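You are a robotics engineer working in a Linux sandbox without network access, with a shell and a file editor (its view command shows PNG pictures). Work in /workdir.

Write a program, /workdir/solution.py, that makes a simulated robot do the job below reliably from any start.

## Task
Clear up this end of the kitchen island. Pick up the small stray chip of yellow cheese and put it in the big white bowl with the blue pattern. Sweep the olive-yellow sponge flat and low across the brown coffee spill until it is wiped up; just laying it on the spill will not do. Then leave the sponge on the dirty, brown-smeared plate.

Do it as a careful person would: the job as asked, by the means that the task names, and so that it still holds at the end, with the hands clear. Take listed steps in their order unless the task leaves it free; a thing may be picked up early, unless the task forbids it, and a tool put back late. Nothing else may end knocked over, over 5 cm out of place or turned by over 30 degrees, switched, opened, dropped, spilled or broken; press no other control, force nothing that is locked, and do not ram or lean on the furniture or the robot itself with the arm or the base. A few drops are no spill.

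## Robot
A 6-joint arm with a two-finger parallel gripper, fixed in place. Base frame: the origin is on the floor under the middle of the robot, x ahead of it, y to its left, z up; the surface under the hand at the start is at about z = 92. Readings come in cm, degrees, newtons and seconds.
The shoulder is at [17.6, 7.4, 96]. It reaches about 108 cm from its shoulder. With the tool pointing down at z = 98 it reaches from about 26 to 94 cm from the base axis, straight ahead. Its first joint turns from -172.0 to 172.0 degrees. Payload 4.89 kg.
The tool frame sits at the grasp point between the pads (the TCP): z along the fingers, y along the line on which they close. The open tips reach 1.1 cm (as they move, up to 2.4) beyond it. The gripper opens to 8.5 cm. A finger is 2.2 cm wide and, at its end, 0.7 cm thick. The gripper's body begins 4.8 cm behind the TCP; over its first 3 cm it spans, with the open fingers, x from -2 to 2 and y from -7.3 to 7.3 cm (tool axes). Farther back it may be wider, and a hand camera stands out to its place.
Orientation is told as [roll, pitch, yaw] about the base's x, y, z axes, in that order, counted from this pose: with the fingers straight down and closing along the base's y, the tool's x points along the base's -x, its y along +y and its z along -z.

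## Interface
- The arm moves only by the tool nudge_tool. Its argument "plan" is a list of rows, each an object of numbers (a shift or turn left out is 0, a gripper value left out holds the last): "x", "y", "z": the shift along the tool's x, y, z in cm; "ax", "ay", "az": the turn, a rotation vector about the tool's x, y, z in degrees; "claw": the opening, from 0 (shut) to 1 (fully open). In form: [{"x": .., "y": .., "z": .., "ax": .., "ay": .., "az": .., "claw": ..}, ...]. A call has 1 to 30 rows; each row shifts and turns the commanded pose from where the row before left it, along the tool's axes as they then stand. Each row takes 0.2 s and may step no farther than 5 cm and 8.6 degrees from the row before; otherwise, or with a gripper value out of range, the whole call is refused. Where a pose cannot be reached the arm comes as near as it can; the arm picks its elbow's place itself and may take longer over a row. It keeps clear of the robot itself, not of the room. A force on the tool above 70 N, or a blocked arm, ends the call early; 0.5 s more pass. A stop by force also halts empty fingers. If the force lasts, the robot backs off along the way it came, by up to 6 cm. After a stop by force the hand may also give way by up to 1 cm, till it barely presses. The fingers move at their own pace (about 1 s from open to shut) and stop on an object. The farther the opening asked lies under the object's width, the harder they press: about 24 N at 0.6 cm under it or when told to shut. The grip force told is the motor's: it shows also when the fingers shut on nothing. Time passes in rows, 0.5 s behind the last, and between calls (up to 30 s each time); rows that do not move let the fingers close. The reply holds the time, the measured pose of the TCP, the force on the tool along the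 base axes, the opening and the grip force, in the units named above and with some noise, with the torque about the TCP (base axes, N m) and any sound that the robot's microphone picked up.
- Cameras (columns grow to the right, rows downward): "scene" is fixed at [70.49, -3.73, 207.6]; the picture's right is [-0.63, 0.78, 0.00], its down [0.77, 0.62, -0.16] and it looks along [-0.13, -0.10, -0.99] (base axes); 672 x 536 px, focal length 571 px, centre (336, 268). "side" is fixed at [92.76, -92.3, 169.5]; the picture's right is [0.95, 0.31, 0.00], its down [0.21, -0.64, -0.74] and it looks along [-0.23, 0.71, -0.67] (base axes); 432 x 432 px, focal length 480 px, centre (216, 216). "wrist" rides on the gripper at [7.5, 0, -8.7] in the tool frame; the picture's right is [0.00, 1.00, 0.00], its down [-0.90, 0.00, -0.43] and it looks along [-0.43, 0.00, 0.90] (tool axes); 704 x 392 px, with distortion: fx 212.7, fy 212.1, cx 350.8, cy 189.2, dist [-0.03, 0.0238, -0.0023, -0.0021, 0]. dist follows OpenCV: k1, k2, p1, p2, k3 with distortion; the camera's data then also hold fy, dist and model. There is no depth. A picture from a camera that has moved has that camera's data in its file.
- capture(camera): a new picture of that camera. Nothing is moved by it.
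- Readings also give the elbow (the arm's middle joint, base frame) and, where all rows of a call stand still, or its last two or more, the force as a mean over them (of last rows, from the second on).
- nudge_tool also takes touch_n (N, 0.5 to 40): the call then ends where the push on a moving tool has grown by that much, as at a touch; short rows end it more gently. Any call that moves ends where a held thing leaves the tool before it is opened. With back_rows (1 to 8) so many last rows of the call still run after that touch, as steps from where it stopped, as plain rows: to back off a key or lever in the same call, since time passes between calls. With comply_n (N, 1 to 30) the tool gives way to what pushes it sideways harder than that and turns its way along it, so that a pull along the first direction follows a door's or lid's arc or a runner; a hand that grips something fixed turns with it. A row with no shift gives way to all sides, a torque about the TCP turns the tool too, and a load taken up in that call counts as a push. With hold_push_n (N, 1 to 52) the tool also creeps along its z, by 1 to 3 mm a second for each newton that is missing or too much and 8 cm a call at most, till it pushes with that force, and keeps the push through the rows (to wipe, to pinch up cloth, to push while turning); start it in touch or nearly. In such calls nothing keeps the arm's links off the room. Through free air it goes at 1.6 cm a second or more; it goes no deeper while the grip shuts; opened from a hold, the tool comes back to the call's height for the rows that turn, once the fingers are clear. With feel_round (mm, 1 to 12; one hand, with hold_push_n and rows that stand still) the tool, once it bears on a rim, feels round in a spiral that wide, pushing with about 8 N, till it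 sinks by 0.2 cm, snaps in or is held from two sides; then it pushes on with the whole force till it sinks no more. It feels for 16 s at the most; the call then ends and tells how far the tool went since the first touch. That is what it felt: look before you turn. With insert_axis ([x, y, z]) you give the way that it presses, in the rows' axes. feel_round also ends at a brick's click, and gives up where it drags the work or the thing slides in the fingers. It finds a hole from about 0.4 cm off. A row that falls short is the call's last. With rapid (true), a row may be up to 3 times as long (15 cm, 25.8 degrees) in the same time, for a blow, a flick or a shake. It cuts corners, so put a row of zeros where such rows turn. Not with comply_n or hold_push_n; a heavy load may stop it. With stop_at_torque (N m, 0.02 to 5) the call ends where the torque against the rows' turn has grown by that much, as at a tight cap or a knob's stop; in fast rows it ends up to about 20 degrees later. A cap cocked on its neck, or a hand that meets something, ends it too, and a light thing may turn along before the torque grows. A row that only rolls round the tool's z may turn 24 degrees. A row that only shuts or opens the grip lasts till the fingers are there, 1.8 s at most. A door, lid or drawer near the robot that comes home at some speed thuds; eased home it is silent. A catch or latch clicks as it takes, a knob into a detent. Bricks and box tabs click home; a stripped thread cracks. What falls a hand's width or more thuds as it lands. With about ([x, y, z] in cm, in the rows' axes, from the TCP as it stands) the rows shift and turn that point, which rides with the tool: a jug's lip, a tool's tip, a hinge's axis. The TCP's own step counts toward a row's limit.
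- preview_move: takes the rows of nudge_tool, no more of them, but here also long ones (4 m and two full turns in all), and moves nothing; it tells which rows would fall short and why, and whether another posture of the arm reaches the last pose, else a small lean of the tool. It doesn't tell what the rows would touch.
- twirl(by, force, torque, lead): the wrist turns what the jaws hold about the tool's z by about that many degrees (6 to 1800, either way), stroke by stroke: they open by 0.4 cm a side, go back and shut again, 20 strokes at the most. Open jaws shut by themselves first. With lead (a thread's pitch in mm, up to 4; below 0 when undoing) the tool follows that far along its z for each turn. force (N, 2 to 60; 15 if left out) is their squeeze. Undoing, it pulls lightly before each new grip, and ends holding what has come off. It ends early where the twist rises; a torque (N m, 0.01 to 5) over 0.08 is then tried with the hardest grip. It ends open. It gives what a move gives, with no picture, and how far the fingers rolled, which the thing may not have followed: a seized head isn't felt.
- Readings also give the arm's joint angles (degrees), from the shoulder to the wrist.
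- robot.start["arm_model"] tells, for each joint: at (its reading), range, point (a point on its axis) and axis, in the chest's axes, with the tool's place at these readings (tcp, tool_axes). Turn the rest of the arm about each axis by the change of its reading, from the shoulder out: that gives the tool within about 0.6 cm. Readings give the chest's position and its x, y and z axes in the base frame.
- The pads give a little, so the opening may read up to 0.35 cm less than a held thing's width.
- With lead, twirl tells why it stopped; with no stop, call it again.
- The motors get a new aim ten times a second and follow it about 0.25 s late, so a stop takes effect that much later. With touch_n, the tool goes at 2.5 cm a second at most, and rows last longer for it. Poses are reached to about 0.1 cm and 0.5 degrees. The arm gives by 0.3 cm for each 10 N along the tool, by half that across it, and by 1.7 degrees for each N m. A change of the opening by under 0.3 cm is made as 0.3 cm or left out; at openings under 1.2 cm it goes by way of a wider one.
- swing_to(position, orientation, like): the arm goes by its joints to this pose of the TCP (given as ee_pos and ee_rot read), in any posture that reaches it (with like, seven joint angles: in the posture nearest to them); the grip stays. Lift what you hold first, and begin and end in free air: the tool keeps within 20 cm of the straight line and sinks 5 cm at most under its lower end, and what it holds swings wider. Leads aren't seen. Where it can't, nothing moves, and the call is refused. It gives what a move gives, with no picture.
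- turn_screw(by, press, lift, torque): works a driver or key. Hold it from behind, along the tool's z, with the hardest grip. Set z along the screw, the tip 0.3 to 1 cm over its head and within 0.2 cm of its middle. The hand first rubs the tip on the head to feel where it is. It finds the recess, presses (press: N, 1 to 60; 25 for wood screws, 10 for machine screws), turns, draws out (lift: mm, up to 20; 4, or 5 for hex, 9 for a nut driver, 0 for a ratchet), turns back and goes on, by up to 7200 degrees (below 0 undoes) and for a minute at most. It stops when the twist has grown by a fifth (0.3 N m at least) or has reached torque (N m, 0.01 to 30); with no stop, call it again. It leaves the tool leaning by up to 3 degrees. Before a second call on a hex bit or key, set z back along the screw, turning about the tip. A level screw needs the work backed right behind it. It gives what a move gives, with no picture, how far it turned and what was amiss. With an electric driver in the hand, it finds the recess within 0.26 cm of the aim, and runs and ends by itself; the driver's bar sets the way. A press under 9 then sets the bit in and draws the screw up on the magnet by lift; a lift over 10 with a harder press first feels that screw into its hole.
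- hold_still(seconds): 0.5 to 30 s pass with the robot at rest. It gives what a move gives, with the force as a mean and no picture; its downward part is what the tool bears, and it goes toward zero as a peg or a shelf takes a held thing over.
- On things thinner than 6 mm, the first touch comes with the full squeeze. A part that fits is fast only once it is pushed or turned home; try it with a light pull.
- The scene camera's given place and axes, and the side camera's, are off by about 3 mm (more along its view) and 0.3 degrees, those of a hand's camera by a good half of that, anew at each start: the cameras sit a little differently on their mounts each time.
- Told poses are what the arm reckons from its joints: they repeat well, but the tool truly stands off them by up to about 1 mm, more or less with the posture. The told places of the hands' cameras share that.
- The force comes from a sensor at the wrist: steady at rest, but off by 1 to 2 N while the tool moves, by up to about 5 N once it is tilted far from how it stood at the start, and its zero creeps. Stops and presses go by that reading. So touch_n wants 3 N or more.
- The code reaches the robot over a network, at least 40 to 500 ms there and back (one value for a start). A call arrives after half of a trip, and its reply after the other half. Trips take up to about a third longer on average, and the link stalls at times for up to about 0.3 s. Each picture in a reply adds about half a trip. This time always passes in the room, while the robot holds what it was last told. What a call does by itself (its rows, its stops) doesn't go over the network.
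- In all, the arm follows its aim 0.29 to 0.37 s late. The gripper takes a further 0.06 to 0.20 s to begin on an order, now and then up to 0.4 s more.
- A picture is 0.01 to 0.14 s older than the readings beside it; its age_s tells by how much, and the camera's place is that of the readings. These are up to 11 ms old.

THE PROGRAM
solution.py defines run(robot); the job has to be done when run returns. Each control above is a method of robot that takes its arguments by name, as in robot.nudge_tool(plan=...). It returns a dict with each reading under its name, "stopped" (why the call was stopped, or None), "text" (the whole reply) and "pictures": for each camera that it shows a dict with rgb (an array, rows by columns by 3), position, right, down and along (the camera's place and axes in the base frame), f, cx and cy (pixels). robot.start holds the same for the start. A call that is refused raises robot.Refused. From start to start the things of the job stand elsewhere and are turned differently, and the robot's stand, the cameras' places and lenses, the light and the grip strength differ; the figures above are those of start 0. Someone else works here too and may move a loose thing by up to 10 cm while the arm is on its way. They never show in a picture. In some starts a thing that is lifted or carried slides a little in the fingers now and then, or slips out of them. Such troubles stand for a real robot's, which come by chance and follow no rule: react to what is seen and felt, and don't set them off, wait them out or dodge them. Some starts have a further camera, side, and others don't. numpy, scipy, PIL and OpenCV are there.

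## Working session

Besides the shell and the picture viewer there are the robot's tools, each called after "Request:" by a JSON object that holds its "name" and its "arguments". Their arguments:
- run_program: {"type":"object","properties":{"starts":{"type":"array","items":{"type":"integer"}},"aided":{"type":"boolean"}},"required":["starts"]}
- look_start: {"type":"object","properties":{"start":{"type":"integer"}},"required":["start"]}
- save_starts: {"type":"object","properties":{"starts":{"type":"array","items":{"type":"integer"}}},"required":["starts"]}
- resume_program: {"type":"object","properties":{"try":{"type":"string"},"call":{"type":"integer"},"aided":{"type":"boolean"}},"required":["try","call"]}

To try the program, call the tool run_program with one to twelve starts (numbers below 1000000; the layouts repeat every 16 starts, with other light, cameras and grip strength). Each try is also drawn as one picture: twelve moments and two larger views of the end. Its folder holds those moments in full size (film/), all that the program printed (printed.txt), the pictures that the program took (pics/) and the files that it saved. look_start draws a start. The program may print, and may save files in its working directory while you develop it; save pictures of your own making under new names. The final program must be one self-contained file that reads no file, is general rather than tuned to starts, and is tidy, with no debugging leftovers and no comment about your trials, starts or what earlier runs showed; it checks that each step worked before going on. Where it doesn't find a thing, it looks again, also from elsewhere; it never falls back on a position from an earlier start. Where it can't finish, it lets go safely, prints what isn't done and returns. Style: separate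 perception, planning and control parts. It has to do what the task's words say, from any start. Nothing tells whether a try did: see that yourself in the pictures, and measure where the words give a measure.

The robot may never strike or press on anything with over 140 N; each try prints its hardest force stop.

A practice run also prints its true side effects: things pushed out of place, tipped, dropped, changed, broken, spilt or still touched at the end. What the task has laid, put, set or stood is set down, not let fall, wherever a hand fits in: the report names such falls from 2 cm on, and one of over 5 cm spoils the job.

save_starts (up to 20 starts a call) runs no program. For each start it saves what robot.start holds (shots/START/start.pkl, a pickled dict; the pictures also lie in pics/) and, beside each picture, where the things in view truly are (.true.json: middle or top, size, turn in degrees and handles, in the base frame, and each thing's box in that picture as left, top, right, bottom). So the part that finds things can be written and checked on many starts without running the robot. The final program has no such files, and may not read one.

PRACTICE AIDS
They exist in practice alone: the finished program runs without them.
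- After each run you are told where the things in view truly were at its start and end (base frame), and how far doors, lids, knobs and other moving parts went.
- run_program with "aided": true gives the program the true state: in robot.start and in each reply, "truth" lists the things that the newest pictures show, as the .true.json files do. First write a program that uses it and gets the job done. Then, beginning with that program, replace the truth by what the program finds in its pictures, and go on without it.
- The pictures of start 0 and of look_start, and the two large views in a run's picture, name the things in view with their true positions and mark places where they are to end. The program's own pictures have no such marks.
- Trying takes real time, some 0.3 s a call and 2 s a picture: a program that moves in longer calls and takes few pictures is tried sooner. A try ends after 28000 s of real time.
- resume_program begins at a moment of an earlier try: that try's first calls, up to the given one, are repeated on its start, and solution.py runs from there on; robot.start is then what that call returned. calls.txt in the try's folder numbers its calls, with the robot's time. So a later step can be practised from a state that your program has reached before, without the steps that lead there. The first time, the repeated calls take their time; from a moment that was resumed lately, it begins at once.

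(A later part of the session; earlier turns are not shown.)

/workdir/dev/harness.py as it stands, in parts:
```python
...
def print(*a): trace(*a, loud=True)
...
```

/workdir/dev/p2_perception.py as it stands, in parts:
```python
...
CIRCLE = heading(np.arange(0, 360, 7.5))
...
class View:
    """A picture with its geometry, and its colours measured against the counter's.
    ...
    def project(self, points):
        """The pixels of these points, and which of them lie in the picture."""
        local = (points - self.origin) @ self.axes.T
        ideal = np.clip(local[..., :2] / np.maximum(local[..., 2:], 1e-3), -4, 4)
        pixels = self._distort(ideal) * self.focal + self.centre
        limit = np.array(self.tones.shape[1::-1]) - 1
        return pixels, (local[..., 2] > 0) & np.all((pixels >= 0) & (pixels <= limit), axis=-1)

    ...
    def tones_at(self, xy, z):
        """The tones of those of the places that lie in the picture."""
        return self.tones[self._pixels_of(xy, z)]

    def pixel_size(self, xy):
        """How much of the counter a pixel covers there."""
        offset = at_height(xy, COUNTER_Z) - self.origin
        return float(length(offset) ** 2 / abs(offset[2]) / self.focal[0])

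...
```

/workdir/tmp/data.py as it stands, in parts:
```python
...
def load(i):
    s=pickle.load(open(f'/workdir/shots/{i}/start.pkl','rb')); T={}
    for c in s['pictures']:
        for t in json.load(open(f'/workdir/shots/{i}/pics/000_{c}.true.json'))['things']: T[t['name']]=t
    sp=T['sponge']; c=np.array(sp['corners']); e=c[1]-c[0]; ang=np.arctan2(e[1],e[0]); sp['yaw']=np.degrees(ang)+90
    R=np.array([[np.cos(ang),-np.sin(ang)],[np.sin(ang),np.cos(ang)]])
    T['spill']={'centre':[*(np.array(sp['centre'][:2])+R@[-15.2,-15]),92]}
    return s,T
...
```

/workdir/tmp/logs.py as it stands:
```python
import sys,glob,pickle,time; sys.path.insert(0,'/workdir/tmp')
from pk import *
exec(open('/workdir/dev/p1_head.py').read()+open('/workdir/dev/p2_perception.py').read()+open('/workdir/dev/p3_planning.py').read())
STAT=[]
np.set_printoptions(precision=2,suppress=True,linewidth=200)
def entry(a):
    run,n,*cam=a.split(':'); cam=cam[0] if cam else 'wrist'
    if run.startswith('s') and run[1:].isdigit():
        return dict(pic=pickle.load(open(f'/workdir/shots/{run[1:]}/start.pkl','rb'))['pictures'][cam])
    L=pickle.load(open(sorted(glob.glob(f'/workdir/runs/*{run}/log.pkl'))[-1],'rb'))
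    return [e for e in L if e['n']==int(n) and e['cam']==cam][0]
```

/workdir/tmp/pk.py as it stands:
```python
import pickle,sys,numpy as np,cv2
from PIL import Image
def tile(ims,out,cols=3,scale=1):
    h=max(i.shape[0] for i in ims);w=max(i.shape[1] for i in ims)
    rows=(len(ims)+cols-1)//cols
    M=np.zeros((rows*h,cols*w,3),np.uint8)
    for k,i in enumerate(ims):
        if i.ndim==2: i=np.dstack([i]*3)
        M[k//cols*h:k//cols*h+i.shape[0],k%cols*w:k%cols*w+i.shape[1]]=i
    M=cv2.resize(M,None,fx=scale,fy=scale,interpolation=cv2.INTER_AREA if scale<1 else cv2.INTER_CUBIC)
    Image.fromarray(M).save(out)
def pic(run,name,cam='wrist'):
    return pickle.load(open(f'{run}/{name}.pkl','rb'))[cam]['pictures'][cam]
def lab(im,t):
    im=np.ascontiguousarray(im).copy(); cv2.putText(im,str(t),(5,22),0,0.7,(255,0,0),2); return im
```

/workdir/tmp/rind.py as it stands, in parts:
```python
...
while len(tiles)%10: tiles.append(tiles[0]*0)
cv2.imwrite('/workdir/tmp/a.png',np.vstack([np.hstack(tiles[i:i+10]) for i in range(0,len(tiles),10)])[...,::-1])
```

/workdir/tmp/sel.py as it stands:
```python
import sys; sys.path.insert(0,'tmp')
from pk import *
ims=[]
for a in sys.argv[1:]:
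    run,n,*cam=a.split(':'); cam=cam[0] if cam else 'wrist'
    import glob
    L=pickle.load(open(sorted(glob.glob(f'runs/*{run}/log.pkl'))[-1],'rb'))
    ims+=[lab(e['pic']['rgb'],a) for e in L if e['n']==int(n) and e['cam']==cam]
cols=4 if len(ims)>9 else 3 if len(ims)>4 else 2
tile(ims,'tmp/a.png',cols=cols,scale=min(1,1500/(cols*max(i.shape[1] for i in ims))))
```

```bash
cd /workdir && for r in 202 208; do echo == $r; cut -c1-170 runs/016_start$r/trace.txt | grep -v "sight \(bowl\|plate\|spill\)" | awk '/FAULT: dropping cheese/{f=1} f' | grep -v "sight sponge" | head -60; done
```

```text
== 202
FAULT: dropping cheese at [ 69.98 -43.2  107.05]
17 ['pick_up', 'set_gap'] 1 t 31.1 [69.96, -43.22, 107.07] [-0.1, 0.0, -176.9] F [-0.9, 0.0, -0.4] gap 4.36 0.1 q 47.1 132.8  ['heard: thud']
18 ['pick_up', 'rest'] 0 t 32.3 [69.96, -43.22, 107.07] [-0.1, 0.0, -176.9] F [-0.7, -0.3, -0.6] gap 4.36 0.0 q 47.1 132.8  
19 ['pick_up', 'set_gap'] 1 t 33.9 [69.96, -43.22, 107.07] [-0.1, 0.0, -176.9] F [-0.9, -0.3, -0.2] gap 1.24 0.1 q 47.1 132.8  
Setback: injected drop
20 ['get_clear', 'rest'] 0 t 35.0 [69.96, -43.22, 107.07] [-0.1, 0.0, -176.9] F [-0.9, -0.2, -0.3] gap 1.24 0.2 q 47.1 132.8  
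21 ['release', 'set_gap'] 1 t 36.4 [69.96, -43.22, 107.07] [-0.1, 0.0, -176.9] F [-0.9, -0.2, -0.2] gap 3.16 0.0 q 47.1 132.8  
22 ['look_closely', 'travel'] 9 t 38.9 [65.8, -49.44, 107.11] [0.0, 0.3, -124.0] F [-0.3, 0.2, -0.1] gap 3.16 0.1 q 45.8 74.4  
   truth 23 hard cheese [52.7, -50.7, 93.0] -> [70.3, -46.3, 93.2] 90
   sight cheese 212 err [0.19 0.05] dyaw 1.0 (2.4, 2.0, 2.6) doubt 0.23
24 ['look_closely', 'travel'] 3 t 40.6 [66.13, -52.35, 107.12] [-0.1, 0.3, -125.6] F [-0.7, 0.5, -0.5] gap 3.16 0.0 q 38.3 74.8  
   sight cheese 212 err [0.19 0.01] dyaw 1.0 (2.4, 2.0, 2.6) doubt 0.20
   sight cheese 212 err [0.19 0.01] dyaw 1.0 (2.4, 2.0, 2.6) doubt 0.20
28 ['pick_up', 'set_gap'] 1 t 42.9 [66.14, -52.33, 107.13] [0.0, 0.2, -125.6] F [-0.5, 0.7, -0.2] gap 5.24 0.0 q 38.4 74.8  
29 ['pick_up', 'travel'] 4 t 44.4 [69.73, -47.19, 107.09] [0.2, 9.9, -132.1] F [-0.6, -0.3, 0.0] gap 5.24 0.0 q 41.8 82.7  
30 ['pick_up', 'travel'] 17 t 48.6 [69.74, -47.18, 99.98] [0.2, 10.0, -132.1] F [-0.7, -0.2, 0.4] gap 5.24 0.0 q 52.4 82.7  
31 ['settle', 'rest'] 0 t 49.8 [69.74, -47.17, 99.99] [0.2, 10.0, -132.1] F [-0.7, 0.1, 0.2] gap 5.24 0.1 q 52.4 82.7  
   sight cheese 212 err [ 0.01 -0.06] dyaw -3.5 (2.6, 2.4, 2.0) doubt 0.26
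33 ['pick_up', 'feel_toward'] 15 t 53.8 [70.35, -46.49, 95.05] [0.2, 10.0, -132.1] F [-0.4, -0.1, 0.0] gap 5.24 0.2 q 57.5 83.4  
   sight cheese 212 none
Setback: the cheese no longer shows where it was
35 ['get_clear', 'rest'] 0 t 55.2 [70.35, -46.49, 95.06] [0.2, 10.0, -132.1] F [-0.5, -0.1, 0.0] gap 5.24 0.1 q 57.5 83.4  
36 ['rise', 'straight'] 5 t 56.9 [69.73, -47.13, 99.98] [0.2, 10.0, -132.1] F [-0.6, -0.5, -0.4] gap 5.24 0.1 q 52.5 82.7  
37 ['get_clear', 'rise'] 5 t 58.7 [69.72, -47.12, 107.09] [0.2, 9.9, -132.1] F [-0.3, -0.2, -0.6] gap 5.24 0.1 q 42.0 82.7  
38 ['look_closely', 'travel'] 4 t 60.2 [66.17, -52.35, 107.1] [0.0, 0.1, -125.7] F [-0.2, 0.1, 0.0] gap 5.24 0.1 q 38.4 75.0  
   sight cheese 212 err [0.17 0.05] dyaw 2.5 (2.4, 2.0, 2.6) doubt 0.18
   sight cheese 212 err [0.17 0.05] dyaw 2.5 (2.4, 2.0, 2.6) doubt 0.18
42 ['pick_up', 'set_gap'] 1 t 62.2 [66.16, -52.35, 107.1] [0.0, 0.0, -125.7] F [-0.5, 0.2, 0.1] gap 5.24 0.1 q 38.5 75.0  
43 ['pick_up', 'travel'] 4 t 63.7 [70.52, -46.21, 107.09] [0.0, -0.1, -130.2] F [-0.6, -0.1, -0.3] gap 5.24 0.0 q 39.9 84.9  
44 ['pick_up', 'travel'] 17 t 67.9 [70.5, -46.23, 99.94] [0.0, 0.0, -130.2] F [0.1, 0.0, 0.0] gap 5.24 0.0 q 50.9 84.8  
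45 ['settle', 'rest'] 0 t 69.0 [70.49, -46.22, 99.96] [0.0, 0.0, -130.2] F [0.1, -0.1, 0.0] gap 5.24 0.1 q 50.9 84.8  
46 ['settle', 'straight'] 3 t 70.4 [70.5, -46.23, 99.76] [0.0, 0.0, -130.7] F [0.1, 0.3, 0.0] gap 5.24 0.1 q 51.1 85.3  
   sight cheese 212 none
Setback: the cheese no longer shows where it was
48 ['get_clear', 'rest'] 0 t 71.8 [70.5, -46.23, 99.77] [0.0, 0.0, -130.7] F [0.0, 0.3, 0.0] gap 5.24 0.0 q 51.1 85.3  
49 ['get_clear', 'rise'] 5 t 73.5 [70.5, -46.21, 106.98] [0.1, 0.0, -130.7] F [-0.2, -0.1, -0.5] gap 5.24 0.0 q 40.2 85.3  
50 ['look_closely', 'travel'] 4 t 75.1 [66.05, -52.34, 106.91] [0.1, 0.2, -125.9] F [-0.1, 0.4, -0.1] gap 5.24 0.2 q 39.2 75.1  
   sight cheese 212 err [0.19 0.01] dyaw 1.0 (2.4, 2.0, 2.6) doubt 0.18
   sight cheese 212 err [0.19 0.01] dyaw 1.0 (2.4, 2.0, 2.6) doubt 0.18
54 ['pick_up', 'set_gap'] 1 t 76.9 [66.07, -52.32, 106.91] [0.1, 0.1, -125.9] F [-0.2, 0.4, -0.1] gap 5.24 0.0 q 39.2 75.1  
55 ['pick_up', 'travel'] 5 t 78.8 [68.95, -48.07, 106.97] [0.1, 20.0, -132.3] F [-0.8, -0.3, -0.3] gap 5.24 0.0 q 43.2 78.6  
56 ['pick_up', 'travel'] 17 t 83.0 [68.92, -48.05, 99.62] [0.1, 20.0, -132.3] F [-0.6, 0.0, 0.0] gap 5.24 0.0 q 53.7 78.5  
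57 ['settle', 'rest'] 0 t 84.1 [68.91, -48.05, 99.63] [0.1, 20.0, -132.3] F [-0.7, -0.1, -0.1] gap 5.24 0.0 q 53.7 78.5  
   sight cheese 212 err [ 0.12 -0.01] dyaw -0.5 (2.4, 2.0, 2.6) doubt 0.17
59 ['pick_up', 'feel_toward'] 15 t 88.2 [70.06, -46.81, 94.97] [0.1, 20.0, -132.3] F [-0.4, -0.2, -0.1] gap 5.24 0.1 q 58.5 79.8  
   sight cheese 212 err [0.11 0.01] dyaw -3.5 (2.4, 2.0, 2.6) doubt 0.39
61 ['pick_up', 'set_gap'] 1 t 91.1 [70.06, -46.8, 94.97] [0.1, 20.0, -132.3] F [-0.6, -0.4, 0.0] gap 1.96 34.4 q 58.5 79.8  
62 ['rise', 'straight'] 5 t 92.9 [68.92, -48.06, 99.66] [0.1, 20.0, -132.3] F [-0.4, -0.7, -0.9] gap 1.96 34.7 q 53.6 78.5  
63 ['pick_up', 'rise'] 5 t 94.6 [68.91, -48.05, 106.93] [0.1, 20.0, -132.3] F [-0.1, -0.6, -0.8] gap 1.96 34.5 q 43.4 78.5  
64 ['look_closely', 'travel'] 12 t 98.2 [78.83, -36.17, 106.82] [0.4, 20.2, 157.1] F [0.0, -0.3, -0.2] gap 1.96 34.8 q 64.2 166.5  
   truth 65 hard cheese [70.3, -46.3, 93.2] -> [79.4, -36.4, 105.1] 90
66 ['put_cheese_in_bowl', 'straight'] 3 t 100.2 [78.62, -36.21, 106.81] [0.3, 20.1, 157.1] F [0.5, -0.7, -0.3] gap 1.96 34.3 q 64.6 166.3  
67 ['settle', 'rest'] 0 t 101.4 [78.62, -36.21, 106.81] [0.3, 20.1, 157.1] F [0.1, -1.0, 0.1] gap 1.96 34.4 q 64.6 166.3  
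68 ['set_down', 'feel_toward'] 30 t 108.2 [81.42, -37.46, 95.87] [0.3, 20.2, 157.1] F [0.0, -0.4, 0.4] gap 1.96 34.2 q 67.3 166.8  
69 ['set_down', 'feel_toward'] 3 t 109.5 [81.54, -37.48, 95.57] [0.4, 20.1, 157.1] F [-0.1, -0.8, 1.0] gap 1.96 34.9 q 67.2 166.9 stopped in row 3: the force on the tool 
70 ['set_down', 'rest'] 0 t 110.6 [81.54, -37.47, 95.57] [0.3, 20.1, 157.1] F [0.0, -0.8, 0.8] gap 1.96 34.4 q 67.2 166.9  
71 ['release', 'set_gap'] 1 t 112.2 [81.54, -37.48, 95.57] [0.1, 19.7, 157.0] F [-0.1, -0.4, 0.5] gap 3.16 0.1 q 66.7 166.9  
72 ['rise', 'straight'] 8 t 114.5 [78.5, -36.1, 106.89] [0.1, 19.9, 157.0] F [-0.2, -0.6, -0.2] gap 3.16 0.1 q 64.5 166.4  
73 ['put_cheese_in_bowl', 'set_gap'] 1 t 116.3 [78.5, -36.11, 106.89] [0.1, 19.8, 157.0] F [-0.1, -0.7, -0.2] gap 8.52 0.1 q 64.4 166.4  
   truth 74 hard cheese [79.4, -36.4, 105.1] -> [82.1, -37.7, 93.8] 90
== 208
FAULT: dropping cheese at [ 76.73 -41.25 106.98]
17 ['pick_up', 'set_gap'] 1 t 31.2 [76.72, -41.26, 107.0] [-0.1, 0.0, -132.0] F [-0.3, -0.7, 0.3] gap 4.37 0.0 q 29.1 92.3  
18 ['pick_up', 'rest'] 0 t 32.4 [76.72, -41.26, 107.0] [-0.1, 0.0, -132.0] F [-0.3, -0.8, 0.2] gap 4.37 0.1 q 29.1 92.3  
19 ['pick_up', 'set_gap'] 1 t 34.1 [76.72, -41.26, 107.01] [-0.1, 0.0, -132.0] F [-0.4, -0.7, 0.1] gap 1.25 0.1 q 29.1 92.3  
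Setback: injected drop
20 ['get_clear', 'rest'] 0 t 35.3 [76.72, -41.26, 107.01] [-0.1, 0.0, -132.0] F [-0.2, -0.6, 0.1] gap 1.25 0.1 q 29.1 92.3  
21 ['release', 'set_gap'] 1 t 36.7 [76.72, -41.26, 107.01] [-0.1, 0.0, -132.0] F [-0.3, -0.6, 0.2] gap 3.16 0.0 q 29.1 92.3  
22 ['look_closely', 'travel'] 4 t 38.3 [72.68, -47.48, 107.05] [0.0, 0.2, -120.2] F [-0.5, 0.0, 0.1] gap 3.16 0.0 q 29.1 75.3  
   truth 23 hard cheese [75.0, -52.8, 93.0] -> [76.8, -41.1, 93.0] 0
   sight cheese 212 err [-0.16 -0.31] dyaw 1.5 (2.4, 2.0, 2.6) doubt 0.17
   sight cheese 212 err [-0.16 -0.31] dyaw 1.5 (2.4, 2.0, 2.6) doubt 0.17
26 ['pick_up', 'set_gap'] 1 t 40.9 [72.68, -47.47, 107.04] [0.0, 0.1, -120.3] F [-0.4, 0.3, -0.2] gap 5.23 0.0 q 29.1 75.4  
27 ['pick_up', 'travel'] 4 t 42.6 [76.67, -41.36, 107.05] [-0.1, 0.0, -130.5] F [0.1, -0.7, -0.6] gap 5.23 0.1 q 29.1 90.7  
28 ['pick_up', 'travel'] 17 t 46.8 [76.63, -41.35, 99.82] [-0.1, 0.1, -130.5] F [-0.4, -0.1, 1.0] gap 5.23 0.1 q 42.6 90.7  
29 ['settle', 'rest'] 0 t 48.0 [76.62, -41.35, 99.82] [-0.1, 0.1, -130.5] F [-0.8, -0.2, 1.0] gap 5.23 0.1 q 42.6 90.7  
   sight cheese 212 none
Setback: the cheese no longer shows where it was
31 ['get_clear', 'rest'] 0 t 49.5 [76.62, -41.34, 99.82] [-0.1, 0.1, -130.5] F [-0.5, -0.2, 1.0] gap 5.23 0.1 q 42.6 90.7  
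32 ['rise', 'straight'] 6 t 51.5 [76.66, -41.35, 107.06] [0.0, 0.1, -130.5] F [-0.5, -1.0, -0.7] gap 5.23 0.0 q 29.2 90.7  
33 ['look_closely', 'travel'] 4 t 53.1 [72.68, -47.63, 107.03] [0.0, 0.2, -120.4] F [0.2, 0.4, -0.4] gap 5.23 0.0 q 28.9 75.4  
   sight cheese 212 err [-0.17 -0.28] dyaw 1.5 (2.4, 2.0, 2.6) doubt 0.17
   sight cheese 212 err [-0.17 -0.28] dyaw 1.5 (2.4, 2.0, 2.6) doubt 0.17
37 ['pick_up', 'set_gap'] 1 t 55.2 [72.68, -47.63, 107.03] [0.0, 0.2, -120.4] F [0.1, 0.3, -0.5] gap 5.23 0.1 q 28.9 75.4  
38 ['pick_up', 'travel'] 4 t 56.8 [75.97, -42.2, 107.0] [0.1, 9.8, -130.5] F [-1.1, -0.2, -0.8] gap 5.23 0.1 q 33.7 87.0  
39 ['pick_up', 'travel'] 17 t 61.0 [75.92, -42.18, 99.83] [0.1, 9.8, -130.5] F [-0.6, -0.2, -0.4] gap 5.23 0.1 q 45.8 87.0  
40 ['settle', 'rest'] 0 t 62.2 [75.93, -42.18, 99.85] [0.1, 9.8, -130.5] F [-0.3, -0.2, -0.6] gap 5.23 0.1 q 45.8 87.0  
   sight cheese 212 none
Setback: the cheese no longer shows where it was
42 ['get_clear', 'rest'] 0 t 63.7 [75.93, -42.18, 99.84] [0.1, 9.8, -130.5] F [-0.3, -0.4, -0.7] gap 5.23 0.1 q 45.8 87.0  
43 ['rise', 'straight'] 6 t 65.7 [75.9, -42.14, 106.97] [0.1, 9.8, -130.5] F [-0.6, -0.7, -0.5] gap 5.23 0.2 q 34.0 87.0  
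44 ['look_closely', 'travel'] 4 t 67.3 [72.69, -47.62, 107.01] [0.1, 0.0, -120.5] F [0.2, 0.1, -0.1] gap 5.23 0.2 q 29.2 75.6  
   sight cheese 212 err [-0.2  -0.25] dyaw 1.5 (2.4, 2.0, 2.6) doubt 0.16
   sight cheese 212 err [-0.2  -0.25] dyaw 1.5 (2.4, 2.0, 2.6) doubt 0.16
48 ['pick_up', 'set_gap'] 1 t 69.4 [72.68, -47.57, 107.01] [0.0, -0.1, -120.6] F [0.0, 0.1, -0.2] gap 5.23 0.0 q 29.3 75.6  
49 ['pick_up', 'travel'] 24 t 75.0 [76.67, -41.27, 106.99] [0.0, 0.0, 49.4] F [-1.0, -0.4, 0.0] gap 5.23 0.0 q 29.6 -89.1  
50 ['pick_up', 'travel'] 17 t 79.2 [76.66, -41.27, 99.8] [0.0, 0.0, 49.4] F [0.3, 0.3, 0.7] gap 5.23 0.0 q 42.8 -89.1  
51 ['settle', 'rest'] 0 t 80.4 [76.65, -41.27, 99.8] [0.0, 0.0, 49.4] F [0.4, 0.3, 0.8] gap 5.23 0.2 q 42.8 -89.1  
   sight cheese 212 err [-0.16 -0.26] dyaw 0.0 (2.6, 2.4, 2.0) doubt 0.30
53 ['pick_up', 'feel_toward'] 15 t 84.5 [76.68, -41.27, 94.87] [0.0, 0.0, 49.4] F [-0.5, 0.2, 0.5] gap 5.23 0.0 q 48.9 -89.1  
   sight cheese 212 err [-0.02 -0.13] dyaw 3.0 (2.6, 2.4, 2.0) doubt 1.03
55 ['pick_up', 'set_gap'] 1 t 86.7 [76.68, -41.27, 94.88] [0.0, 0.0, 49.4] F [-0.5, 0.2, 0.6] gap 2.38 33.4 q 48.9 -89.1  
56 ['rise', 'straight'] 5 t 88.5 [76.64, -41.26, 99.85] [0.0, 0.0, 49.4] F [-0.2, -0.5, -0.9] gap 2.38 33.7 q 42.8 -89.1  
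57 ['pick_up', 'rise'] 5 t 90.4 [76.65, -41.26, 107.04] [0.0, 0.0, 49.4] F [-0.7, 0.2, -0.6] gap 2.38 33.4 q 29.5 -89.1  
58 ['look_closely', 'travel'] 30 t 97.6 [82.54, -31.85, 106.74] [0.0, -0.2, -174.8] F [-0.2, -0.7, -0.3] gap 2.38 32.9 q 24.1 142.9  
59 ['look_closely', 'travel'] 4 t 99.2 [83.06, -30.79, 106.73] [0.1, -0.1, 162.0] F [-0.9, -1.2, -0.9] gap 2.38 34.0 q 23.7 167.0  
   truth 60 hard cheese [76.8, -41.1, 93.0] -> [82.8, -30.8, 104.9] 0
61 ['put_cheese_in_bowl', 'straight'] 3 t 101.6 [83.05, -30.81, 106.71] [0.0, -0.1, 162.0] F [-0.7, -1.4, -0.8] gap 2.38 33.7 q 23.7 166.9  
62 ['settle', 'rest'] 0 t 102.8 [83.05, -30.81, 106.71] [0.0, -0.1, 162.0] F [-0.8, -1.2, -0.9] gap 2.38 33.8 q 23.7 166.9  
63 ['set_down', 'feel_toward'] 30 t 109.7 [86.09, -31.83, 95.71] [0.0, -0.1, 162.0] F [-0.4, -0.1, 0.1] gap 2.38 34.0 q 30.2 167.4  
64 ['set_down', 'feel_toward'] 3 t 110.9 [86.16, -31.81, 95.45] [0.1, -0.1, 162.0] F [-0.6, -0.1, 0.5] gap 2.38 33.5 q 30.2 167.4 stopped in row 3: the force on the tool 
65 ['set_down', 'rest'] 0 t 112.1 [86.15, -31.82, 95.45] [0.1, -0.1, 162.0] F [-0.8, 0.2, 0.3] gap 2.38 34.6 q 30.2 167.4  
66 ['release', 'set_gap'] 1 t 113.6 [86.15, -31.82, 95.45] [0.1, -0.1, 162.0] F [-0.8, -0.1, 0.3] gap 3.35 0.0 q 30.2 167.4  
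67 ['rise', 'straight'] 8 t 116.1 [83.04, -30.85, 106.65] [0.1, -0.1, 162.0] F [-0.6, 0.3, -0.6] gap 3.35 0.0 q 24.0 166.9  
68 ['put_cheese_in_bowl', 'set_gap'] 1 t 117.9 [83.04, -30.84, 106.64] [0.1, -0.1, 162.0] F [-0.2, 0.4, -0.6] gap 8.5 0.1 q 24.0 166.9  
   truth 69 hard cheese [82.8, -30.8, 104.9] -> [85.9, -31.8, 93.6] 0
   sight cheese 212 err [-0.24  0.11] dyaw 0.0 (2.6, 2.4, 2.0) doubt 0.45
   sight cheese 505 none
   sight cheese 434 err [ 0.14 -0.28] dyaw 7.5 (2.6, 2.4, 2.0) doubt 1.72
73 ['get_clear', 'rest'] 0 t 120.3 [83.03, -30.84, 106.64] [0.1, -0.1, 162.0] F [-0.3, 0.3, -0.6] gap 8.5 0.1 q 24.0 166.9  
74 ['look_closely', 'travel'] 24 t 125.9 [64.68, -12.56, 106.93] [0.0, -0.2, -95.1] F [0.2, 0.4, 0.2] gap 8.5 0.0 q 85.8 70.2  
```

```bash
cd /workdir && cat > tmp/dbg_rind.py <<'E'
import sys; sys.path.insert(0,'/workdir/tmp')
from logs import *
rows=[]
for f in sorted(glob.glob('/workdir/runs/017_*/log.pkl')):
    L=pickle.load(open(f,'rb')); tiles=[]
    for e in L:
        t=e['known'].get('hard cheese')
        if not t or e['held'] or t['tilt']<45 or not any(x['name']=='hard cheese' for x in e['truth']): continue
        v=View(e['pic']); c=np.array(t['centre']); px,ok=v.project(c)
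        if not ok: continue
        x,y=px.astype(int); r=int(max(12,2.6/v.pixel_size(c[:2])))
        im=cv2.resize(cv2.copyMakeBorder(np.asarray(e['pic']['rgb']),r,r,r,r,0)[y:y+2*r,x:x+2*r],(100,100),interpolation=cv2.INTER_CUBIC)
        cv2.putText(im,f"{e['n']}{e['cam'][:2]}",(2,12),0,.4,(0,0,0),1); tiles.append(im)
        top=v.tones_at(c[:2]+CIRCLE*.5,c[2]+1.1)
        if c[2]<93.4: print(f[-17:-8],e['n'],e['cam'],np.median(top,0),np.percentile(top[:,2],[5,95]))
    if tiles: rows.append(np.hstack((tiles+[tiles[0]*0]*15)[:15]))
cv2.imwrite('/workdir/tmp/a.png',np.vstack(rows)[...,::-1])
E
python3 tmp/dbg_rind.py
```

```text
7_start20 23 wrist [-0.22  0.13  0.26] [0.24 0.29]
7_start20 24 scene [-0.27  0.15  0.27] [0.24 0.3 ]
7_start20 25 side [-0.32  0.17  0.35] [0.27 0.38]
7_start20 27 wrist [-0.24  0.15  0.26] [0.24 0.29]
7_start20 28 scene [-0.26  0.15  0.27] [0.24 0.3 ]
7_start20 29 side [-0.33  0.18  0.37] [0.31 0.41]
7_start20 32 wrist [-0.03  0.14  0.27] [0.24 0.3 ]
7_start20 33 scene [-0.27  0.14  0.27] [0.24 0.31]
7_start20 34 side [-0.33  0.17  0.34] [0.29 0.39]
7_start20 40 wrist [-0.17  0.12  0.25] [0.22 0.28]
7_start20 42 wrist [-0.44  0.18  0.29] [0.25 0.31]
7_start23 23 wrist [-1.15  0.    0.01] [-0.06  0.13]
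7_start23 24 scene [-0.2   0.17  0.3 ] [0.19 0.33]
7_start23 25 side [-0.28  0.2   0.33] [0.21 0.38]
7_start23 27 wrist [-0.24  0.15  0.28] [0.25 0.32]
7_start23 28 scene [-0.16  0.16  0.28] [0.17 0.31]
7_start23 29 side [-0.26  0.19  0.33] [0.2  0.36]
7_start23 32 wrist [-0.23  0.15  0.3 ] [0.26 0.32]
7_start23 33 scene [-0.15  0.16  0.28] [0.17 0.32]
7_start23 34 side [-0.24  0.19  0.32] [0.2  0.35]
7_start23 40 wrist [-0.32  0.16  0.3 ] [0.27 0.33]
7_start23 42 wrist [-0.46  0.16  0.27] [0.25 0.3 ]
7_start37 24 wrist [-0.33  0.18  0.3 ] [0.24 0.38]
7_start37 25 scene [-0.36  0.18  0.33] [0.29 0.35]
7_start37 26 side [-0.37  0.19  0.32] [0.25 0.39]
7_start37 28 wrist [-0.37  0.18  0.32] [0.26 0.38]
7_start37 29 scene [-0.35  0.17  0.32] [0.29 0.34]
7_start37 30 side [-0.34  0.18  0.31] [0.24 0.37]
7_start37 33 wrist [-0.29  0.19  0.34] [0.31 0.4 ]
7_start37 34 scene [-0.34  0.18  0.33] [0.29 0.35]
7_start37 35 side [-0.31  0.19  0.33] [0.26 0.36]
7_start37 41 wrist [-0.3   0.17  0.3 ] [0.27 0.36]
7_start37 43 wrist [-0.46  0.18  0.29] [0.28 0.36]
```

View /workdir/tmp/a.png

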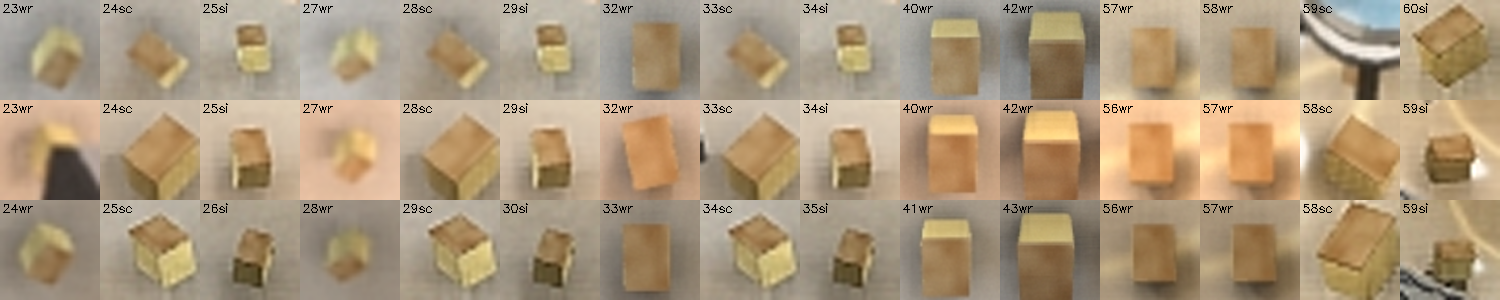

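```bash
cd /workdir && python3 tmp/sel.py start202:34 start202:47 start208:30 start208:41
```

```text
(no output)
```

View /workdir/tmp/a.png

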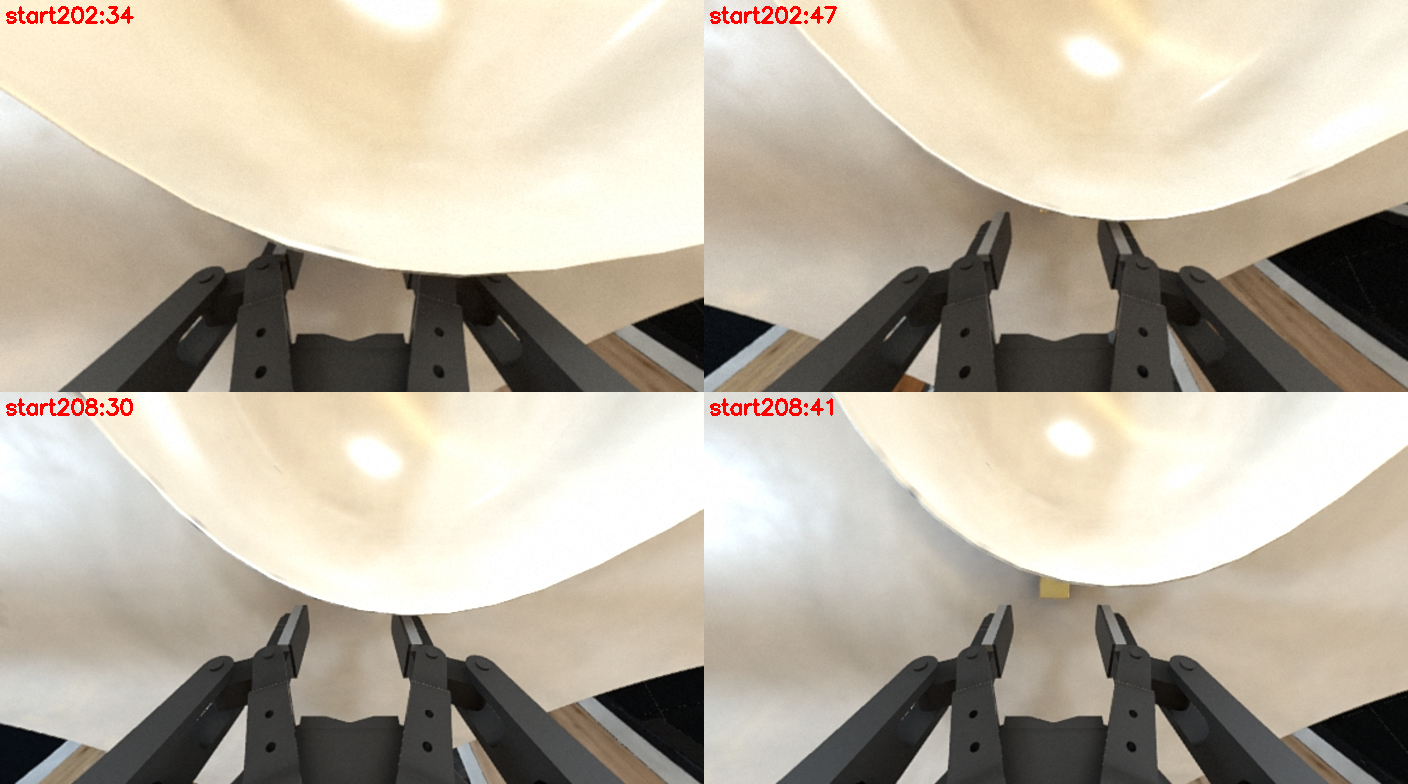

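```bash
cd /workdir && for r in 202 208 200; do echo == $r; cut -c1-170 runs/016_start$r/trace.txt | grep -v "sight \(bowl\|plate\|spill\|cheese\)" | awk '/FAULT: dropping sponge/{f=1} f' | head -32; done
```

```text
== 202
FAULT: dropping sponge at [ 65.21   0.14 104.03]
94 ['pick_up', 'set_gap'] 1 t 146.5 [65.18, 0.12, 104.05] [65.0, 0.1, -90.3] F [1.6, -2.0, 0.9] gap 6.28 0.0 q 134.5 81.2  
95 ['pick_up', 'rest'] 0 t 147.7 [65.18, 0.12, 104.05] [65.0, 0.1, -90.3] F [1.3, -2.0, 1.2] gap 6.28 0.0 q 134.5 81.2  
96 ['pick_up', 'set_gap'] 1 t 149.1 [65.18, 0.12, 104.05] [65.0, 0.1, -90.3] F [1.5, -2.0, 1.1] gap 4.08 0.1 q 134.5 81.2  
97 ['pick_up', 'straight'] 11 t 152.0 [65.2, 0.09, 107.1] [0.0, 0.2, -90.0] F [-0.6, 0.1, -0.2] gap 4.08 0.1 q 87.1 77.0  
Setback: injected drop
98 ['get_clear', 'rest'] 0 t 153.1 [65.21, 0.08, 107.09] [0.1, 0.2, -90.1] F [-0.6, 0.0, -0.2] gap 4.08 0.1 q 87.1 77.0  
99 ['release', 'set_gap'] 1 t 154.7 [65.21, 0.08, 107.09] [0.1, 0.2, -90.1] F [-0.7, -0.1, -0.1] gap 7.28 0.1 q 87.1 77.0  
100 ['look_closely', 'travel'] 4 t 156.2 [65.18, -7.38, 107.09] [0.1, 0.3, -90.0] F [-0.8, 0.0, 0.0] gap 7.28 0.1 q 86.3 69.8  
   truth 101 sponge [65.0, 0.0, 93.6] -> [67.8, 0.4, 93.6] 
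   sight sponge 212 err [0.08 0.07] dyaw 0.3 (8.6, 5.6, 3.2) doubt 0.13
   sight sponge 212 err [0.08 0.07] dyaw 0.3 (8.6, 5.6, 3.2) doubt 0.13
104 ['pick_up', 'set_gap'] 1 t 158.2 [65.16, -7.39, 107.07] [0.1, 0.2, -90.1] F [-0.6, 0.1, -0.1] gap 7.28 0.1 q 86.4 69.9  
105 ['pick_up', 'travel'] 4 t 159.7 [67.93, 0.5, 107.03] [-0.1, -0.1, -81.5] F [-0.5, -0.1, 0.2] gap 7.28 0.0 q 82.2 69.5  
106 ['pick_up', 'travel'] 16 t 163.7 [67.94, 0.51, 100.37] [-0.1, 0.0, -81.5] F [-0.8, 0.1, 0.4] gap 7.28 0.2 q 89.6 69.5  
107 ['settle', 'rest'] 0 t 164.8 [67.94, 0.51, 100.38] [-0.1, 0.0, -81.5] F [-0.6, 0.1, 0.5] gap 7.28 0.1 q 89.6 69.5  
   sight sponge 212 err [0.07 0.16] dyaw 0.3 (8.6, 5.6, 3.2) doubt 0.14
109 ['pick_up', 'feel_toward'] 15 t 168.8 [68.0, 0.5, 95.42] [0.0, 0.0, -81.5] F [-0.6, 0.0, 0.5] gap 7.28 0.1 q 94.0 69.5  
   sight sponge 212 err [0.06 0.2 ] dyaw 0.3 (8.6, 5.6, 3.2) doubt 0.14
111 ['pick_up', 'set_gap'] 1 t 170.6 [68.01, 0.49, 95.62] [0.0, -0.1, -81.0] F [-0.6, 0.0, 3.7] gap 4.24 6.2 q 93.8 69.0  
112 ['rise', 'straight'] 5 t 172.3 [67.97, 0.51, 100.36] [0.0, 0.0, -81.0] F [-0.4, 0.0, -0.4] gap 4.2 4.8 q 89.6 69.0  
113 ['pick_up', 'rise'] 5 t 174.1 [67.94, 0.51, 107.09] [0.0, 0.0, -81.0] F [-0.6, -0.1, -0.7] gap 4.2 4.8 q 82.2 69.0  
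114 ['look_for_stains', 'travel'] 10 t 176.8 [46.73, -23.67, 110.14] [0.0, -0.2, -108.6] F [-0.4, -0.3, -0.1] gap 4.2 4.1 q 101.0 62.0  
   truth 115 sponge [67.8, 0.4, 93.6] -> [46.7, -23.7, 107.7] 
   stains 65.96000000000001 in sight 0.9785759294265911
118 ['press_sponge_down', 'travel'] 5 t 179.7 [41.56, -15.99, 107.13] [-0.1, 0.0, -90.1] F [-0.6, -0.4, -0.2] gap 4.2 5.0 q 114.5 45.9  
119 ['press_sponge_down', 'travel'] 22 t 184.8 [41.52, -15.93, 97.36] [-0.2, 0.0, -90.2] F [-0.6, 0.0, 0.3] gap 4.2 4.6 q 126.5 46.0  
120 ['settle', 'rest'] 0 t 186.0 [41.51, -15.93, 97.37] [-0.2, 0.0, -90.2] F [-0.5, 0.1, 0.1] gap 4.2 4.6 q 126.5 46.0  
121 ['settle', 'straight'] 3 t 187.4 [41.58, -16.17, 97.24] [-0.2, 0.0, -90.2] F [-0.7, -0.2, 0.1] gap 4.2 4.5 q 126.4 45.8  
122 ['press_sponge_down', 'rest'] 0 t 188.6 [41.57, -16.16, 97.24] [-0.2, 0.0, -90.2] F [-0.6, -0.2, 0.2] gap 4.2 4.4 q 126.4 45.8  
123 ['press_sponge_down', 'feel_toward'] 7 t 190.7 [41.59, -16.19, 95.47] [-0.1, 0.0, -90.2] F [-1.1, 0.5, 5.2] gap 4.24 6.5 q 128.2 45.8  
124 ['press_sponge_down', 'rest'] 0 t 191.9 [41.59, -16.19, 95.46] [-0.1, 0.0, -90.2] F [-0.9, 0.2, 4.8] gap 4.24 6.2 q 128.3 45.8  
== 208
FAULT: dropping sponge at [ 64.98  -5.18 104.04]
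89 ['pick_up', 'set_gap'] 1 t 149.1 [64.99, -5.19, 104.04] [65.0, 0.0, -90.0] F [-3.8, -0.2, -0.6] gap 6.28 0.0 q 134.6 76.9  
90 ['pick_up', 'rest'] 0 t 150.3 [64.99, -5.19, 104.04] [65.0, 0.0, -90.0] F [-3.6, -0.3, -0.9] gap 6.28 0.1 q 134.6 76.9  
91 ['pick_up', 'set_gap'] 1 t 151.7 [64.99, -5.19, 104.04] [65.0, 0.0, -90.0] F [-3.7, -0.2, -0.6] gap 4.1 0.0 q 134.6 76.9  
92 ['pick_up', 'straight'] 11 t 154.7 [64.95, -5.2, 107.07] [-0.1, 0.0, -89.9] F [-0.2, 0.0, 0.0] gap 4.1 0.1 q 86.9 71.8  
Setback: injected drop
93 ['get_clear', 'rest'] 0 t 155.8 [64.97, -5.21, 107.06] [-0.1, 0.0, -89.9] F [-0.2, 0.1, -0.2] gap 4.1 0.1 q 86.9 71.8  
94 ['release', 'set_gap'] 1 t 157.5 [64.97, -5.21, 107.06] [-0.1, 0.0, -89.9] F [-0.1, 0.1, -0.3] gap 7.29 0.0 q 86.9 71.8  
95 ['look_closely', 'travel'] 4 t 159.1 [64.28, -12.72, 107.03] [-0.1, 0.2, -94.9] F [0.0, 0.2, -0.1] gap 7.29 0.0 q 86.1 69.6  
   truth 96 sponge [65.0, -5.0, 93.6] -> [69.3, -5.0, 93.6] 
   sight sponge 212 err [-0.17 -0.23] dyaw -0.1 (8.6, 5.6, 3.2) doubt 0.14
97 ['look_closely', 'travel'] 3 t 160.8 [68.56, -12.63, 107.04] [-0.2, 0.2, -94.9] F [-0.6, 0.0, -0.5] gap 7.29 0.1 q 78.7 71.3  
   sight sponge 212 err [-0.03 -0.26] dyaw -0.1 (8.6, 5.6, 3.2) doubt 0.14
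   sight sponge 212 err [-0.03 -0.26] dyaw -0.1 (8.6, 5.6, 3.2) doubt 0.14
101 ['pick_up', 'set_gap'] 1 t 162.9 [68.56, -12.65, 107.04] [-0.1, 0.2, -94.9] F [-0.7, 0.2, -0.5] gap 7.29 0.0 q 78.7 71.3  
102 ['pick_up', 'travel'] 4 t 164.5 [69.24, -5.26, 107.03] [-0.1, -0.1, -97.6] F [-0.8, -1.1, -0.1] gap 7.29 0.0 q 79.5 80.7  
103 ['pick_up', 'travel'] 16 t 168.5 [69.34, -5.29, 100.36] [-0.1, 0.0, -97.6] F [0.1, 0.5, 0.4] gap 7.29 0.1 q 86.7 80.6  
104 ['settle', 'rest'] 0 t 169.7 [69.33, -5.29, 100.37] [-0.1, 0.0, -97.6] F [0.1, 0.6, 0.1] gap 7.29 0.0 q 86.7 80.6  
   sight sponge 212 err [0.03 0.22] dyaw -0.1 (8.6, 5.6, 3.2) doubt 0.15
106 ['pick_up', 'feel_toward'] 15 t 173.8 [69.32, -5.29, 95.39] [-0.1, 0.0, -97.6] F [-0.1, 0.2, -0.4] gap 7.29 0.1 q 91.1 80.6  
   sight sponge 212 err [0.06 0.41] dyaw -0.1 (8.6, 5.6, 3.2) doubt 0.14
108 ['pick_up', 'set_gap'] 1 t 175.8 [69.35, -5.3, 95.57] [0.0, -0.1, -97.6] F [-0.3, 0.4, 3.6] gap 4.25 6.1 q 91.0 80.6  
109 ['rise', 'straight'] 5 t 177.6 [69.29, -5.31, 100.38] [0.0, 0.0, -97.6] F [0.2, -0.1, -0.5] gap 4.21 4.9 q 86.8 80.6  
110 ['pick_up', 'rise'] 5 t 179.6 [69.28, -5.28, 107.17] [-0.1, 0.0, -97.6] F [-0.1, 0.0, -0.8] gap 4.21 5.1 q 79.2 80.6  
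111 ['look_for_stains', 'travel'] 10 t 182.4 [45.83, -28.06, 110.17] [0.0, -0.2, -114.1] F [0.2, 0.0, -0.5] gap 4.21 4.3 q 98.9 63.0  
   truth 112 sponge [69.3, -5.0, 93.6] -> [46.0, -27.8, 107.9] 
   stains 63.56 in sight 0.9949968730456535
115 ['press_sponge_down', 'travel'] 6 t 185.7 [41.47, -21.26, 107.16] [0.2, 0.1, -90.0] F [-0.4, 0.0, -0.3] gap 4.21 4.4 q 112.0 40.0  
116 ['press_sponge_down', 'travel'] 22 t 190.9 [41.45, -21.3, 97.36] [0.2, 0.2, -90.1] F [-0.6, -0.3, 0.2] gap 4.21 4.4 q 123.5 40.0  
117 ['settle', 'rest'] 0 t 192.0 [41.45, -21.3, 97.37] [0.2, 0.2, -90.1] F [-0.6, -0.3, 0.2] gap 4.21 4.9 q 123.5 40.0  
118 ['press_sponge_down', 'rest'] 0 t 193.2 [41.45, -21.3, 97.37] [0.2, 0.2, -90.1] F [-0.5, -0.3, 0.2] gap 4.21 4.7 q 123.5 40.0  
119 ['press_sponge_down', 'feel_toward'] 7 t 195.4 [41.43, -21.35, 95.49] [0.2, 0.1, -90.1] F [-0.4, -0.2, 4.3] gap 4.25 6.0 q 125.5 39.9  
== 200
FAULT: dropping sponge at [ 18.16 -43.96 107.05]
154 ['pick_up', 'set_gap'] 1 t 140.8 [18.19, -43.97, 107.05] [-0.1, 0.1, -135.2] F [0.2, 0.4, 0.4] gap 6.24 0.1 q 106.9 43.6  
155 ['pick_up', 'rest'] 0 t 142.1 [18.19, -43.97, 107.05] [-0.1, 0.1, -135.2] F [0.3, 0.2, 0.5] gap 6.24 0.2 q 106.9 43.6  
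156 ['pick_up', 'set_gap'] 1 t 143.6 [18.19, -43.97, 107.05] [-0.1, 0.1, -135.2] F [0.1, 0.3, 0.3] gap 4.12 0.0 q 106.9 43.6  
Setback: injected drop
157 ['get_clear', 'rest'] 0 t 144.8 [18.19, -43.97, 107.05] [-0.1, 0.1, -135.2] F [0.2, 0.2, 0.2] gap 4.12 0.1 q 106.9 43.6  
158 ['release', 'set_gap'] 1 t 146.5 [18.19, -43.97, 107.05] [-0.1, 0.1, -135.2] F [-0.1, 0.0, 0.2] gap 7.32 0.1 q 106.9 43.6  
159 ['look_closely', 'travel'] 6 t 148.6 [10.99, -45.93, 107.05] [-0.1, -0.1, -164.5] F [0.3, 0.4, -0.3] gap 7.32 0.1 q 106.1 63.9  
   truth 160 sponge [38.9, -46.0, 93.6] -> [18.3, -44.1, 93.6] 
   sight sponge 212 err [-0.23 -0.09] dyaw 2.0 (8.6, 5.6, 3.2) doubt 0.24
   sight sponge 212 err [-0.23 -0.09] dyaw 2.0 (8.6, 5.6, 3.2) doubt 0.24
163 ['pick_up', 'set_gap'] 1 t 151.0 [11.0, -45.93, 107.06] [-0.1, -0.2, -164.4] F [0.4, -0.2, 0.0] gap 7.32 0.0 q 106.1 63.9  
164 ['pick_up', 'travel'] 6 t 153.1 [18.09, -44.21, 107.09] [-0.2, 0.1, -133.6] F [0.2, -0.1, -0.2] gap 7.32 0.1 q 106.5 41.9  
165 ['pick_up', 'travel'] 16 t 157.2 [18.06, -44.24, 100.29] [-0.2, 0.2, -133.6] F [-0.1, 0.2, 0.3] gap 7.32 0.1 q 114.4 41.9  
166 ['settle', 'rest'] 0 t 158.5 [18.06, -44.24, 100.3] [-0.2, 0.2, -133.6] F [-0.1, -0.3, 0.5] gap 7.32 0.0 q 114.4 41.9  
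   sight sponge 212 err [0.27 0.33] dyaw -1.0 (8.6, 5.6, 3.2) doubt 0.27
168 ['pick_up', 'feel_toward'] 15 t 162.8 [18.06, -44.25, 95.38] [-0.2, 0.2, -133.6] F [-0.1, 0.1, 0.4] gap 7.32 0.1 q 119.3 41.9  
   sight sponge 212 err [0.4  0.41] dyaw -1.0 (8.6, 5.6, 3.2) doubt 0.28
170 ['pick_up', 'set_gap'] 1 t 164.9 [18.08, -44.3, 95.52] [-0.1, 0.1, -133.6] F [0.2, 0.4, 3.4] gap 4.32 5.6 q 119.2 41.9  
171 ['rise', 'straight'] 5 t 166.8 [18.11, -44.23, 100.36] [0.0, 0.0, -133.6] F [0.3, 0.2, -0.7] gap 4.28 4.3 q 114.4 42.0  
172 ['pick_up', 'rise'] 5 t 168.7 [18.12, -44.22, 107.15] [0.0, 0.0, -133.6] F [0.4, 0.3, -0.5] gap 4.28 5.4 q 106.5 42.0  
173 ['look_for_stains', 'travel'] 7 t 171.0 [7.94, -48.12, 110.12] [0.2, -0.2, -166.2] F [0.3, 0.3, -0.3] gap 4.28 4.6 q 99.8 62.4  
   truth 174 sponge [18.3, -44.1, 93.6] -> [8.2, -48.1, 107.8] 
   stains 26.36 in sight 0.9754299754299754
177 ['press_sponge_down', 'travel'] 8 t 174.8 [9.4, -42.63, 107.12] [-0.2, -0.1, -120.0] F [-0.3, 0.2, -0.1] gap 4.28 4.6 q 110.3 16.4  
178 ['press_sponge_down', 'travel'] 22 t 180.2 [9.44, -42.61, 97.35] [-0.1, 0.0, -120.1] F [0.0, 0.0, -0.3] gap 4.28 5.0 q 121.7 16.5  
179 ['settle', 'rest'] 0 t 181.4 [9.44, -42.61, 97.36] [-0.1, -0.1, -120.1] F [-0.1, -0.2, -0.1] gap 4.28 4.7 q 121.7 16.5  
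180 ['press_sponge_down', 'rest'] 0 t 182.6 [9.44, -42.61, 97.36] [-0.1, -0.1, -120.1] F [-0.1, -0.2, 0.0] gap 4.28 5.0 q 121.7 16.5  
181 ['press_sponge_down', 'feel_toward'] 7 t 184.9 [9.43, -42.68, 95.46] [-0.1, -0.1, -120.1] F [-0.1, 0.4, 4.4] gap 4.32 6.0 q 123.6 16.5  
182 ['press_sponge_down', 'rest'] 0 t 186.2 [9.43, -42.68, 95.47] [-0.1, -0.1, -120.1] F [-0.2, 0.4, 4.3] gap 4.32 5.2 q 123.6 16.5  
183 ['wipe_spill', 'straight'] 30 t 193.1 [9.91, -42.93, 95.49] [0.2, -0.1, -120.1] F [1.5, -0.9, 3.1] gap 4.32 5.3 q 123.3 17.1  
184 ['wipe_spill', 'straight'] 30 t 200.0 [13.14, -42.23, 95.46] [0.2, -0.1, -120.1] F [1.9, -0.8, 3.3] gap 4.32 5.7 q 123.7 21.3  
```

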